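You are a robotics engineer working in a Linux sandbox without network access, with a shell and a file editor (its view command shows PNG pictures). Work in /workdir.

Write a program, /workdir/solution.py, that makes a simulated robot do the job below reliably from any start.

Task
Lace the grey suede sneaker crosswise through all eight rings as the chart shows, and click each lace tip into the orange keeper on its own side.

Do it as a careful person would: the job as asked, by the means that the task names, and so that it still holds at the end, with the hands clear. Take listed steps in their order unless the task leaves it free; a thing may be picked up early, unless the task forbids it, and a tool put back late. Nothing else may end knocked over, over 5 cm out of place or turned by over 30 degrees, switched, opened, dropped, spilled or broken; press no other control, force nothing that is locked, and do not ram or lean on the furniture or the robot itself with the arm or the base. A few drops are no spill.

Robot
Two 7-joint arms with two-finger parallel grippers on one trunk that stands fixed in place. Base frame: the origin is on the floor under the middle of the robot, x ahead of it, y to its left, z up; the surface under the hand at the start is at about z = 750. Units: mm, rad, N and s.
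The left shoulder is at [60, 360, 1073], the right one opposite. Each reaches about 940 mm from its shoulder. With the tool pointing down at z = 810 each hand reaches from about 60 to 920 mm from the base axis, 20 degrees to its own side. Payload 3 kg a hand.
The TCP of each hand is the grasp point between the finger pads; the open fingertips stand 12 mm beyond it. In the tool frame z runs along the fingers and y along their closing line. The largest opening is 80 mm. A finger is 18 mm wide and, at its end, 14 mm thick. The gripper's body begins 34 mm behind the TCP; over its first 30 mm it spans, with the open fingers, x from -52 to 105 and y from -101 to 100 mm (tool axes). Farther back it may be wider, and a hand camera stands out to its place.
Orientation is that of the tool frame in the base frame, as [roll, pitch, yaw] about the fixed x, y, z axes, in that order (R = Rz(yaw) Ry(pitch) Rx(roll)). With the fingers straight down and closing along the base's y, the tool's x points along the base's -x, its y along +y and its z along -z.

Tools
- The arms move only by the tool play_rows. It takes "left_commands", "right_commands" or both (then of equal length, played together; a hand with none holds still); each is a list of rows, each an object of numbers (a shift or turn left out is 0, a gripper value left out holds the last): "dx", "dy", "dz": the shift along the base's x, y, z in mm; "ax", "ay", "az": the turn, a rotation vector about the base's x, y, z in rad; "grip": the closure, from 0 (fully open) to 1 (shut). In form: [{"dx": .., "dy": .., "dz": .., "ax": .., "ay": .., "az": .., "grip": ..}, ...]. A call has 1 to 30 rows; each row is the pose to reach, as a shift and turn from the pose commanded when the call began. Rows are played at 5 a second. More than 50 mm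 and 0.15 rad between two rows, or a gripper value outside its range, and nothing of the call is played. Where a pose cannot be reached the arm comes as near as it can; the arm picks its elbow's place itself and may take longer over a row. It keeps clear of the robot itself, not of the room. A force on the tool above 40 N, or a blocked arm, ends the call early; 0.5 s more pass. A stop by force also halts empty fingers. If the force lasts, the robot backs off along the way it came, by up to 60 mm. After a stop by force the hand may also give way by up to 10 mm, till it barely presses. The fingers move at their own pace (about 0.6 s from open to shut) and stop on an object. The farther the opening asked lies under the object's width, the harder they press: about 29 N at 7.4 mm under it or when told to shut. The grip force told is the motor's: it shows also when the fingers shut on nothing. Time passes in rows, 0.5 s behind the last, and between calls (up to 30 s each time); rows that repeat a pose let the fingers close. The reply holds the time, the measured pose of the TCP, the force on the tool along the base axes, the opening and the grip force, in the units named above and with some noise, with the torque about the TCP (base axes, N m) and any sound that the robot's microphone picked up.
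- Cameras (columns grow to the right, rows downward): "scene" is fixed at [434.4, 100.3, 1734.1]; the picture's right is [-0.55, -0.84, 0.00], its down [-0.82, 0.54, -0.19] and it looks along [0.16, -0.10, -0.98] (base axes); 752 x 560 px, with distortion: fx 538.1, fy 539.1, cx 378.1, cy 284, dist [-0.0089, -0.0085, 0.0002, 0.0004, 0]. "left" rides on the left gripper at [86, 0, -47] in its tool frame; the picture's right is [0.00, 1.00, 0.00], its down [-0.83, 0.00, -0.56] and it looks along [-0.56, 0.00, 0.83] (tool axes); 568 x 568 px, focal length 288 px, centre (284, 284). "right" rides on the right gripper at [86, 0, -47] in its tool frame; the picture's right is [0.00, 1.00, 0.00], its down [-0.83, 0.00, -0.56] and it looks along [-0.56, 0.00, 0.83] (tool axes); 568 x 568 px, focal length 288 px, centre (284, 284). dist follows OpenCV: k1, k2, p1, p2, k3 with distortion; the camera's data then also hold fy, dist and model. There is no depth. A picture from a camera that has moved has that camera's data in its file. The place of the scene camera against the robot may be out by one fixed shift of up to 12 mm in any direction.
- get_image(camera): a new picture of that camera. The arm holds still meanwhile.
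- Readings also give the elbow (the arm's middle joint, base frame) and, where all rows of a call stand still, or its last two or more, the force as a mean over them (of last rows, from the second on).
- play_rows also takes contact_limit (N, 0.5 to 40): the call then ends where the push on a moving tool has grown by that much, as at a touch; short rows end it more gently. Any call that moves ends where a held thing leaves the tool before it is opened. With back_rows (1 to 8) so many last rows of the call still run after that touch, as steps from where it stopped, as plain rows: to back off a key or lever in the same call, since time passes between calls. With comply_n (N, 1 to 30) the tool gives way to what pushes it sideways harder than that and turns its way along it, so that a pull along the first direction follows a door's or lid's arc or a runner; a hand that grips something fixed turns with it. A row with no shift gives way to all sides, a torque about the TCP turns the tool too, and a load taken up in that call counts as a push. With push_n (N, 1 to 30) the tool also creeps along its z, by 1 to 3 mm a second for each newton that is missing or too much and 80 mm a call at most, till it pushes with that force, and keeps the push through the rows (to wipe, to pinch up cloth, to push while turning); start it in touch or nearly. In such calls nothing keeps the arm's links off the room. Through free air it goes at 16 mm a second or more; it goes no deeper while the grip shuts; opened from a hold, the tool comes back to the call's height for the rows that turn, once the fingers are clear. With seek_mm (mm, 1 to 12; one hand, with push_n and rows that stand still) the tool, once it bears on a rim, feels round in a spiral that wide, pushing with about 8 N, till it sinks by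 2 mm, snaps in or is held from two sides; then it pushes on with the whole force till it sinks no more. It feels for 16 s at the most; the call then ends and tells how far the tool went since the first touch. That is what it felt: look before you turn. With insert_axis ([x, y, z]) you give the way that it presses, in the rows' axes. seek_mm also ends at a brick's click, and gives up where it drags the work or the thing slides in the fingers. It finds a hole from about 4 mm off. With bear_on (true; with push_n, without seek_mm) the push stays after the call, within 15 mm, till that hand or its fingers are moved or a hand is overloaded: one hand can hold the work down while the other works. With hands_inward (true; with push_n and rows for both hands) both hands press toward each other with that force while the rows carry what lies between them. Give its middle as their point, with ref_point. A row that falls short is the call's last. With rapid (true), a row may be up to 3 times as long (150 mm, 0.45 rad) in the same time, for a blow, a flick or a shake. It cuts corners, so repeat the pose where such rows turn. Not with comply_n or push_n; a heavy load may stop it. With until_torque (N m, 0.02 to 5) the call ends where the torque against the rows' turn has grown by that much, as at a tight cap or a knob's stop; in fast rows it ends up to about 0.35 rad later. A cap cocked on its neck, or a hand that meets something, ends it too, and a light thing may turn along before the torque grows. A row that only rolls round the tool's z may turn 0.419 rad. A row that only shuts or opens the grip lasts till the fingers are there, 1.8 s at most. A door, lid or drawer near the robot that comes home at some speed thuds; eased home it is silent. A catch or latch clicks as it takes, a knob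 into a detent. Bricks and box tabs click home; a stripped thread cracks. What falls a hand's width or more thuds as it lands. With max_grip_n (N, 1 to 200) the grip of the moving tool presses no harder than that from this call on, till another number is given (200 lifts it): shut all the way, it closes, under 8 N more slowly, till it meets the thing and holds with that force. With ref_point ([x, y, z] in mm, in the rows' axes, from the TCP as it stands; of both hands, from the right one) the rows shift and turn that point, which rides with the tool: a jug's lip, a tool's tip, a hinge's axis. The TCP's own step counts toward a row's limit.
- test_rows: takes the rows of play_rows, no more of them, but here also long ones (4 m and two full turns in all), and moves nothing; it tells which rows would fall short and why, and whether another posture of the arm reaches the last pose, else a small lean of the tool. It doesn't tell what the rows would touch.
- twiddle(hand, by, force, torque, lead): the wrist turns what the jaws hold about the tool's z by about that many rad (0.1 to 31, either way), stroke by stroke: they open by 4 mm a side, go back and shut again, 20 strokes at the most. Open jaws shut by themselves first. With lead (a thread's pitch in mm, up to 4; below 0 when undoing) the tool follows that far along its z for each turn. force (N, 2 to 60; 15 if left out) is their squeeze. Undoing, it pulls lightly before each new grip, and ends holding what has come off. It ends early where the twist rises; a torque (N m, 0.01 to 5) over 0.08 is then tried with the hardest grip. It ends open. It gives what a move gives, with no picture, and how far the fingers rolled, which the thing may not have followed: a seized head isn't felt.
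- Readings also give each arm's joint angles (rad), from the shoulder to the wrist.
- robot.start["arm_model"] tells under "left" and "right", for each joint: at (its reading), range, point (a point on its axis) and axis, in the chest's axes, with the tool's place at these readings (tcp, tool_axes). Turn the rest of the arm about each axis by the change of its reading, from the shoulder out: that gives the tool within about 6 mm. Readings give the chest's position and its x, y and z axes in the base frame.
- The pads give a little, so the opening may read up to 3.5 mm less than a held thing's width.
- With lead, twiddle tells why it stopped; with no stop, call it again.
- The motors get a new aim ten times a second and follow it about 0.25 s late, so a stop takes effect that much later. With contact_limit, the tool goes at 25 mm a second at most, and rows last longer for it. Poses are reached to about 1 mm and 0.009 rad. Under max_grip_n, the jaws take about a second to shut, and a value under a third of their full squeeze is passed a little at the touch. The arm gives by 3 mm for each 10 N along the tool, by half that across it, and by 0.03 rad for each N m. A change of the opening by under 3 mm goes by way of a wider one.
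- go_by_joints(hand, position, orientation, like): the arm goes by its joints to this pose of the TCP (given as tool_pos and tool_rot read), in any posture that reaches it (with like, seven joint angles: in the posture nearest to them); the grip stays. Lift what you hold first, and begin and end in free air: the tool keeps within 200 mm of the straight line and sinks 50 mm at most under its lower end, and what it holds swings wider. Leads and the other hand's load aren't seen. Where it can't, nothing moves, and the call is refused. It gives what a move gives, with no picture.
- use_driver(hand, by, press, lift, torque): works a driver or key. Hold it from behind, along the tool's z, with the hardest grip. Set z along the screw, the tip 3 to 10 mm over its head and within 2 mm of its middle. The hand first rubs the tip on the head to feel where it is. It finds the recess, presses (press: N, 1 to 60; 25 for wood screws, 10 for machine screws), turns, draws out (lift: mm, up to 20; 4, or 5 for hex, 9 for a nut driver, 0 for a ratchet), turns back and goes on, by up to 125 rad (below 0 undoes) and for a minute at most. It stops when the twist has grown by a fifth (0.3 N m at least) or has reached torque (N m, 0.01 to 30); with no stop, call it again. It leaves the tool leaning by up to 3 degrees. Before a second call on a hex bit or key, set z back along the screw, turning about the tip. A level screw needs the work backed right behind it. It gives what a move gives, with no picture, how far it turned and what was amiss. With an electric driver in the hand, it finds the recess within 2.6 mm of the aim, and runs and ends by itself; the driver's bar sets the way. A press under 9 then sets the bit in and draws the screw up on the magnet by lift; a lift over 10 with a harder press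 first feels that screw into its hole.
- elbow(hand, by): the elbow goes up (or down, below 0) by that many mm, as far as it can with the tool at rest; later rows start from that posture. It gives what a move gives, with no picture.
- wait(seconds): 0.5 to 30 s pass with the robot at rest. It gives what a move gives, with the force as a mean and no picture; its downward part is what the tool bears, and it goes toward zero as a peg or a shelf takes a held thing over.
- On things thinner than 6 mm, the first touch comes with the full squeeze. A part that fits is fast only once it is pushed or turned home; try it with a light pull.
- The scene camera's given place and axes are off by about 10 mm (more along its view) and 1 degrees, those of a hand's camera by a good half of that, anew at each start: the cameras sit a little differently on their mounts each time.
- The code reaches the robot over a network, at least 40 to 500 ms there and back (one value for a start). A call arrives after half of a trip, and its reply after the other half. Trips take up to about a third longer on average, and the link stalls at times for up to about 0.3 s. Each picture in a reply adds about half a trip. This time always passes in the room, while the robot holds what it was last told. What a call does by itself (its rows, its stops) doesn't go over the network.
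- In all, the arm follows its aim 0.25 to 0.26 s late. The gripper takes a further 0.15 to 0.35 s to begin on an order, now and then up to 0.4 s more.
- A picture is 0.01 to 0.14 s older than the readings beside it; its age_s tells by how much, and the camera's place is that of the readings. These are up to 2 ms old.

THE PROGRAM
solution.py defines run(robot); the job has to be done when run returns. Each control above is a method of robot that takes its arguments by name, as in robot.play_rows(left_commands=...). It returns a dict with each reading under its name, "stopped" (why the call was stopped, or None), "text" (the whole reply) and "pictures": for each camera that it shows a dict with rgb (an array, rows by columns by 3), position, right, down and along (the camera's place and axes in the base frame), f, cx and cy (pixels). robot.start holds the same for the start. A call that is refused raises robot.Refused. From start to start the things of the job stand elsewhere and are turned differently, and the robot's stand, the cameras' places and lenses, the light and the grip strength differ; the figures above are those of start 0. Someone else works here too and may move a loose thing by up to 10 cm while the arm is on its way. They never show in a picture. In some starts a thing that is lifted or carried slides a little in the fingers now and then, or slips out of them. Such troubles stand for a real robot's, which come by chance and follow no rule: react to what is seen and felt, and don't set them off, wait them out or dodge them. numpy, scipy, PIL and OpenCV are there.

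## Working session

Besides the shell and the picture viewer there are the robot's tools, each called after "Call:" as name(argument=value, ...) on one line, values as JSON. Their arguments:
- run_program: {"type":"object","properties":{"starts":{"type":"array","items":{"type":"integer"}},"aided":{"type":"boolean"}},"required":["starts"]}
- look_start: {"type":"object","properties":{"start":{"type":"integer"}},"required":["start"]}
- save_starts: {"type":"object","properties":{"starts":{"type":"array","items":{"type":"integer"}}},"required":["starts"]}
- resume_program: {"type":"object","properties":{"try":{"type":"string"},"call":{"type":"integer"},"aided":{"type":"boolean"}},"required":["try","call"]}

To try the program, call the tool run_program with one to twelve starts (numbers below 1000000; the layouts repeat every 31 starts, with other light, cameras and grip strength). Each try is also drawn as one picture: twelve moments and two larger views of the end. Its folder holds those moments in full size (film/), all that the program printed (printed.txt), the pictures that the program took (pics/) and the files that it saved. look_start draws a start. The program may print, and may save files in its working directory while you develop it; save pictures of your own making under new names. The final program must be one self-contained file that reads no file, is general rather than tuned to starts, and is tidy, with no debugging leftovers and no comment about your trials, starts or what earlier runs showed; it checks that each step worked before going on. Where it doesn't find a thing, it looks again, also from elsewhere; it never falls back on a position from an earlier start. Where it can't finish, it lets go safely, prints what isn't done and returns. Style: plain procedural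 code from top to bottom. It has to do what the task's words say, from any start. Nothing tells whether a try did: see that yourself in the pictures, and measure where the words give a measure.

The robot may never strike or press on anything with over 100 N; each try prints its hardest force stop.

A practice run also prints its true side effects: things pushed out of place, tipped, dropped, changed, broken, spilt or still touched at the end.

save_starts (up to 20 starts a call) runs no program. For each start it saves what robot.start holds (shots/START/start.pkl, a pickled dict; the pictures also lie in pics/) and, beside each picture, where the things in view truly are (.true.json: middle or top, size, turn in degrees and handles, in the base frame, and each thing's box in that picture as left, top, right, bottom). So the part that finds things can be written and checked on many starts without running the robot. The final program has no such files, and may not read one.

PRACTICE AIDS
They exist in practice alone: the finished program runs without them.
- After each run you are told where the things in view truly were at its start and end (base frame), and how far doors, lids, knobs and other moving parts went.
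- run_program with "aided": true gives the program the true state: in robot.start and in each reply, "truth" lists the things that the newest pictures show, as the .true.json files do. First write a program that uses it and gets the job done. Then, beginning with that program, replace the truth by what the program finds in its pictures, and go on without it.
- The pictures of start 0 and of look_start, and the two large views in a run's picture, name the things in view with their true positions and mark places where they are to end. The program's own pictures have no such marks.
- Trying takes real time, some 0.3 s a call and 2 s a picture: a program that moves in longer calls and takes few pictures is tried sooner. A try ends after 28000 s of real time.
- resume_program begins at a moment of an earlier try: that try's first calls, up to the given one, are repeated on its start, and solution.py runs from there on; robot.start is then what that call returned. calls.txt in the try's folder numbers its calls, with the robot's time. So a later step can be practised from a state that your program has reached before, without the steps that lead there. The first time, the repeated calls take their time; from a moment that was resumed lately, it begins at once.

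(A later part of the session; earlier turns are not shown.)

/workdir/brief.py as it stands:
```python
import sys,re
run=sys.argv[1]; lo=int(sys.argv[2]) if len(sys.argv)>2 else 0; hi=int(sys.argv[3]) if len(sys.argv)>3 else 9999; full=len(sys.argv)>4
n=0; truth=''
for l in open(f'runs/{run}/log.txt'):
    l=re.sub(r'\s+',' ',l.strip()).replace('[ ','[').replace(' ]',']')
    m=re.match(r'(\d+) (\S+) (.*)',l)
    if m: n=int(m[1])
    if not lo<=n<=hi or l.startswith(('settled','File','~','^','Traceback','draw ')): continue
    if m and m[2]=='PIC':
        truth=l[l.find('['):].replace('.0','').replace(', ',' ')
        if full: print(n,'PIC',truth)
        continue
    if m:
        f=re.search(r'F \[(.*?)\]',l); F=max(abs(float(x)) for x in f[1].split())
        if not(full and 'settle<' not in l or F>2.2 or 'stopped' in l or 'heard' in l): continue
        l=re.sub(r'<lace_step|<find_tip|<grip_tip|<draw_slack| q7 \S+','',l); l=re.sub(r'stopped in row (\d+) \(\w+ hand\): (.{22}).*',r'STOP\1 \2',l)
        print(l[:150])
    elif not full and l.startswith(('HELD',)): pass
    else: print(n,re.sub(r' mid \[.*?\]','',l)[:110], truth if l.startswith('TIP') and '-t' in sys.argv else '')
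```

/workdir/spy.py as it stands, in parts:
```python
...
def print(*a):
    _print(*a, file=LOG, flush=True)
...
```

Call:
run_program(starts=[0,7,21,9,12,17,25,3], aided=true)

```text
start 0: the program ran to its end; ended at 1307 s after 679 calls; force stops 0; side effects: none; picture: runs/016_start0/film.png
truly, at the start (base frame, mm): white shoelace middle [752.0, 16.0, 757.0]; brass lace tip middle [714.0, 116.0, 753.0], turned -153.0 degrees; white shoelace middle [534.0, -96.0, 757.0]; brass lace tip middle [474.0, -7.0, 753.0], turned -153.0 degrees; grey suede sneaker middle [639.0, -31.0, 812.0], turned -153.0 degrees; lacing chart middle [812.0, -266.0, 892.0], turned -125.0 degrees
truly, at the end (base frame, mm): white shoelace middle [673.0, 43.0, 804.0]; brass lace tip middle [780.0, 243.0, 753.0], turned 169.0 degrees; white shoelace middle [685.0, 30.0, 791.0]; brass lace tip middle [793.0, 151.0, 753.0], turned 139.0 degrees
truly, parts that move: brown card box lid flap turns from 90 (shut) to 0 (open) degrees: 0 at the start, 0 to 0 on the way, 0 at the end; brown card box lid turns from 90 (shut) to 0 (open) degrees: 0 at the start, 0 to 0 on the way, 0 at the end; brown card box right lid wing turns from 90 (shut) to 0 (open) degrees: 0 at the start, 0 to 0 on the way, 0 at the end; brown card box left lid wing turns from 90 (shut) to 0 (open) degrees: 0 at the start, 0 to 0 on the way, 0 at the end; brown card box back wall turns from 90 (shut) to 0 (open) degrees: -0 at the start, -0 to -0 on the way, -0 at the end; brown card box left back ear turns from 90 (shut) to 0 (open) degrees: 0 at the start, 0 to 0 on the way, 0 at the end; brown card box right back ear turns from 90 (shut) to 0 (open) degrees: 0 at the start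, 0 to 0 on the way, 0 at the end; brown card box right side turns from 90 (shut) to 0 (open) degrees: 0 at the start, 0 to 0 on the way, 0 at the end
[(4, False), (3, False)]
calls 679 cpu 9

start 7: the program ran to its end; ended at 812 s after 411 calls; force stops 0; side effects: none; picture: runs/016_start7/film.png
truly, at the start (base frame, mm): white shoelace middle [712.0, -110.0, 757.0]; brass lace tip middle [637.0, -34.0, 753.0], turned -129.0 degrees; white shoelace middle [559.0, -302.0, 757.0]; brass lace tip middle [468.0, -245.0, 753.0], turned -129.0 degrees; grey suede sneaker middle [628.0, -200.0, 812.0], turned -129.0 degrees
truly, at the end (base frame, mm): white shoelace middle [556.0, -232.0, 790.0]; brass lace tip middle [451.0, -348.0, 753.0], turned -51.0 degrees; white shoelace middle [537.0, -273.0, 757.0]; brass lace tip middle [393.0, -187.0, 753.0], turned -135.0 degrees
truly, parts that move: brown card box lid flap turns from 90 (shut) to 0 (open) degrees: 0 at the start, 0 to 0 on the way, 0 at the end; brown card box right lid wing turns from 90 (shut) to 0 (open) degrees: 0 at the start, 0 to 0 on the way, 0 at the end; brown card box lid turns from 90 (shut) to 0 (open) degrees: 0 at the start, 0 to 0 on the way, 0 at the end; brown card box left lid wing turns from 90 (shut) to 0 (open) degrees: 0 at the start, 0 to 0 on the way, 0 at the end
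[(3, False), (0, False)]
calls 411 cpu 7

start 21: the program ran to its end; ended at 959 s after 454 calls; force stops 1, the hardest at 40 N; side effects: none; picture: runs/016_start21/film.png
truly, at the start (base frame, mm): white shoelace middle [787.0, 132.0, 757.0]; brass lace tip middle [691.0, 179.0, 753.0], turned -110.0 degrees; white shoelace middle [705.0, -99.0, 757.0]; brass lace tip middle [600.0, -75.0, 753.0], turned -110.0 degrees; grey suede sneaker middle [737.0, 20.0, 812.0], turned -110.0 degrees; lacing chart middle [926.0, -256.0, 892.0], turned -142.0 degrees
truly, at the end (base frame, mm): white shoelace middle [733.0, 91.0, 802.0]; brass lace tip middle [776.0, 304.0, 753.0], turned 156.0 degrees; white shoelace middle [607.0, -59.0, 757.0]; brass lace tip middle [378.0, -53.0, 753.0], turned -54.0 degrees
truly, parts that move: brown card box lid flap turns from 90 (shut) to 0 (open) degrees: 0 at the start, 0 to 0 on the way, 0 at the end; brown card box right lid wing turns from 90 (shut) to 0 (open) degrees: 0 at the start, 0 to 0 on the way, 0 at the end; brown card box lid turns from 90 (shut) to 0 (open) degrees: 0 at the start, 0 to 0 on the way, 0 at the end; brown card box left lid wing turns from 90 (shut) to 0 (open) degrees: 0 at the start, 0 to 0 on the way, 0 at the end; brown card box right back ear turns from 90 (shut) to 0 (open) degrees: 0 at the start, 0 to 0 on the way, 0 at the end; brown card box back wall turns from 90 (shut) to 0 (open) degrees: -0 at the start, -0 to -0 on the way, -0 at the end; brown card box left back ear turns from 90 (shut) to 0 (open) degrees: 0 at the start, 0 to 0 on the way, 0 at the end; brown card box left side turns from 90 (shut) to 0 (open) degrees: 0 at the start, 0 to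 0 on the way, 0 at the end
[(4, False), (0, False)]
calls 454 cpu 11

start 9: the program ran to its end; ended at 834 s after 405 calls; force stops 0; side effects: none; picture: runs/016_start9/film.png
truly, at the start (base frame, mm): white shoelace middle [793.0, 112.0, 757.0]; brass lace tip middle [716.0, 186.0, 753.0], turned -127.0 degrees; white shoelace middle [645.0, -84.0, 757.0]; brass lace tip middle [552.0, -29.0, 753.0], turned -127.0 degrees; grey suede sneaker middle [711.0, 20.0, 812.0], turned -127.0 degrees
truly, at the end (base frame, mm): white shoelace middle [646.0, -23.0, 790.0]; brass lace tip middle [544.0, -155.0, 753.0], turned 119.0 degrees; white shoelace middle [594.0, -28.0, 757.0]; brass lace tip middle [402.0, 37.0, 753.0], turned -78.0 degrees
truly, parts that move: brown card box lid flap turns from 90 (shut) to 0 (open) degrees: 0 at the start, 0 to 0 on the way, 0 at the end; brown card box right lid wing turns from 90 (shut) to 0 (open) degrees: 0 at the start, 0 to 0 on the way, 0 at the end; brown card box lid turns from 90 (shut) to 0 (open) degrees: 0 at the start, 0 to 0 on the way, 0 at the end; brown card box left lid wing turns from 90 (shut) to 0 (open) degrees: 0 at the start, 0 to 0 on the way, 0 at the end; brown card box back wall turns from 90 (shut) to 0 (open) degrees: -0 at the start, -0 to -0 on the way, -0 at the end; brown card box right back ear turns from 90 (shut) to 0 (open) degrees: 0 at the start, 0 to 0 on the way, 0 at the end
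[(3, False), (0, False)]
calls 405 cpu 7

start 12: the program ran to its end; ended at 79 s after 49 calls; force stops 0; side effects: none; picture: runs/016_start12/film.png
truly, at the start (base frame, mm): white shoelace middle [736.0, -109.0, 757.0]; brass lace tip middle [706.0, -6.0, 753.0], turned -157.0 degrees; white shoelace middle [510.0, -204.0, 757.0]; brass lace tip middle [457.0, -110.0, 753.0], turned -157.0 degrees; grey suede sneaker middle [619.0, -147.0, 812.0], turned -157.0 degrees
truly, at the end (base frame, mm): white shoelace middle [736.0, -109.0, 757.0]; brass lace tip middle [706.0, -6.0, 753.0], turned -157.0 degrees; white shoelace middle [510.0, -204.0, 757.0]; brass lace tip middle [457.0, -110.0, 753.0], turned -157.0 degrees; grey suede sneaker middle [619.0, -147.0, 812.0], turned -157.0 degrees; lacing chart middle [885.0, -312.0, 892.0], turned -126.0 degrees
in calibrate
    raise Trouble("the keeper could not be measured")
<run_path>.Trouble: the keeper could not be measured

calls 49 cpu 2

start 17: the program ran to its end; ended at 697 s after 345 calls; force stops 1, the hardest at 40 N; side effects: none; picture: runs/016_start17/film.png
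truly, at the start (base frame, mm): white shoelace middle [615.0, -61.0, 757.0]; brass lace tip middle [526.0, -1.0, 753.0], turned -117.0 degrees; white shoelace middle [502.0, -279.0, 757.0]; brass lace tip middle [402.0, -241.0, 753.0], turned -117.0 degrees; lacing chart middle [762.0, -403.0, 892.0], turned -139.0 degrees; grey suede sneaker middle [550.0, -166.0, 812.0], turned -117.0 degrees
truly, at the end (base frame, mm): white shoelace middle [563.0, -87.0, 804.0]; brass lace tip middle [625.0, 136.0, 753.0], turned 166.0 degrees; white shoelace middle [444.0, -233.0, 757.0]; brass lace tip middle [242.0, -192.0, 753.0], turned -79.0 degrees
truly, parts that move: brown card box lid flap turns from 90 (shut) to 0 (open) degrees: 0 at the start, 0 to 0 on the way, 0 at the end; brown card box right lid wing turns from 90 (shut) to 0 (open) degrees: 0 at the start, 0 to 0 on the way, 0 at the end; brown card box lid turns from 90 (shut) to 0 (open) degrees: 0 at the start, 0 to 0 on the way, 0 at the end; brown card box left lid wing turns from 90 (shut) to 0 (open) degrees: 0 at the start, 0 to 0 on the way, 0 at the end; brown card box back wall turns from 90 (shut) to 0 (open) degrees: -0 at the start, -0 to -0 on the way, -0 at the end
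[(4, False), (0, False)]
calls 345 cpu 8

start 25: the program ran to its end; ended at 939 s after 418 calls; force stops 0; side effects: none; picture: runs/016_start25/film.png
truly, at the start (base frame, mm): white shoelace middle [807.0, -174.0, 757.0]; brass lace tip middle [777.0, -71.0, 753.0], turned -157.0 degrees; white shoelace middle [581.0, -270.0, 757.0]; brass lace tip middle [528.0, -177.0, 753.0], turned -157.0 degrees; grey suede sneaker middle [690.0, -213.0, 812.0], turned -157.0 degrees
truly, at the end (base frame, mm): white shoelace middle [648.0, -218.0, 805.0]; brass lace tip middle [721.0, -221.0, 853.0], turned 123.0 degrees; white shoelace middle [580.0, -270.0, 757.0]; brass lace tip middle [528.0, -177.0, 753.0], turned -157.0 degrees
truly, parts that move: brown card box lid flap turns from 90 (shut) to 0 (open) degrees: 0 at the start, 0 to 0 on the way, 0 at the end; brown card box lid turns from 90 (shut) to 0 (open) degrees: 0 at the start, 0 to 0 on the way, 0 at the end; brown card box left lid wing turns from 90 (shut) to 0 (open) degrees: 0 at the start, 0 to 0 on the way, 0 at the end; brown card box right lid wing turns from 90 (shut) to 0 (open) degrees: 0 at the start, 0 to 0 on the way, 0 at the end; brown card box right back ear turns from 90 (shut) to 0 (open) degrees: 0 at the start, 0 to 0 on the way, 0 at the end
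[(3, False), (0, False)]
calls 418 cpu 7

start 3: the program ran to its end; ended at 78 s after 49 calls; force stops 0; side effects: none; picture: runs/016_start3/film.png
truly, at the start (base frame, mm): white shoelace middle [754.0, 68.0, 757.0]; brass lace tip middle [674.0, 139.0, 753.0], turned -125.0 degrees; white shoelace middle [614.0, -134.0, 757.0]; brass lace tip middle [519.0, -83.0, 753.0], turned -125.0 degrees; grey suede sneaker middle [676.0, -27.0, 812.0], turned -125.0 degrees
truly, at the end (base frame, mm): white shoelace middle [754.0, 68.0, 757.0]; brass lace tip middle [674.0, 139.0, 753.0], turned -125.0 degrees; white shoelace middle [614.0, -134.0, 757.0]; brass lace tip middle [519.0, -83.0, 753.0], turned -125.0 degrees; grey suede sneaker middle [676.0, -27.0, 812.0], turned -125.0 degrees; lacing chart middle [937.0, -199.0, 892.0], turned -136.0 degrees
in calibrate
    raise Trouble("the keeper could not be measured")
<run_path>.Trouble: the keeper could not be measured

calls 49 cpu 2
```

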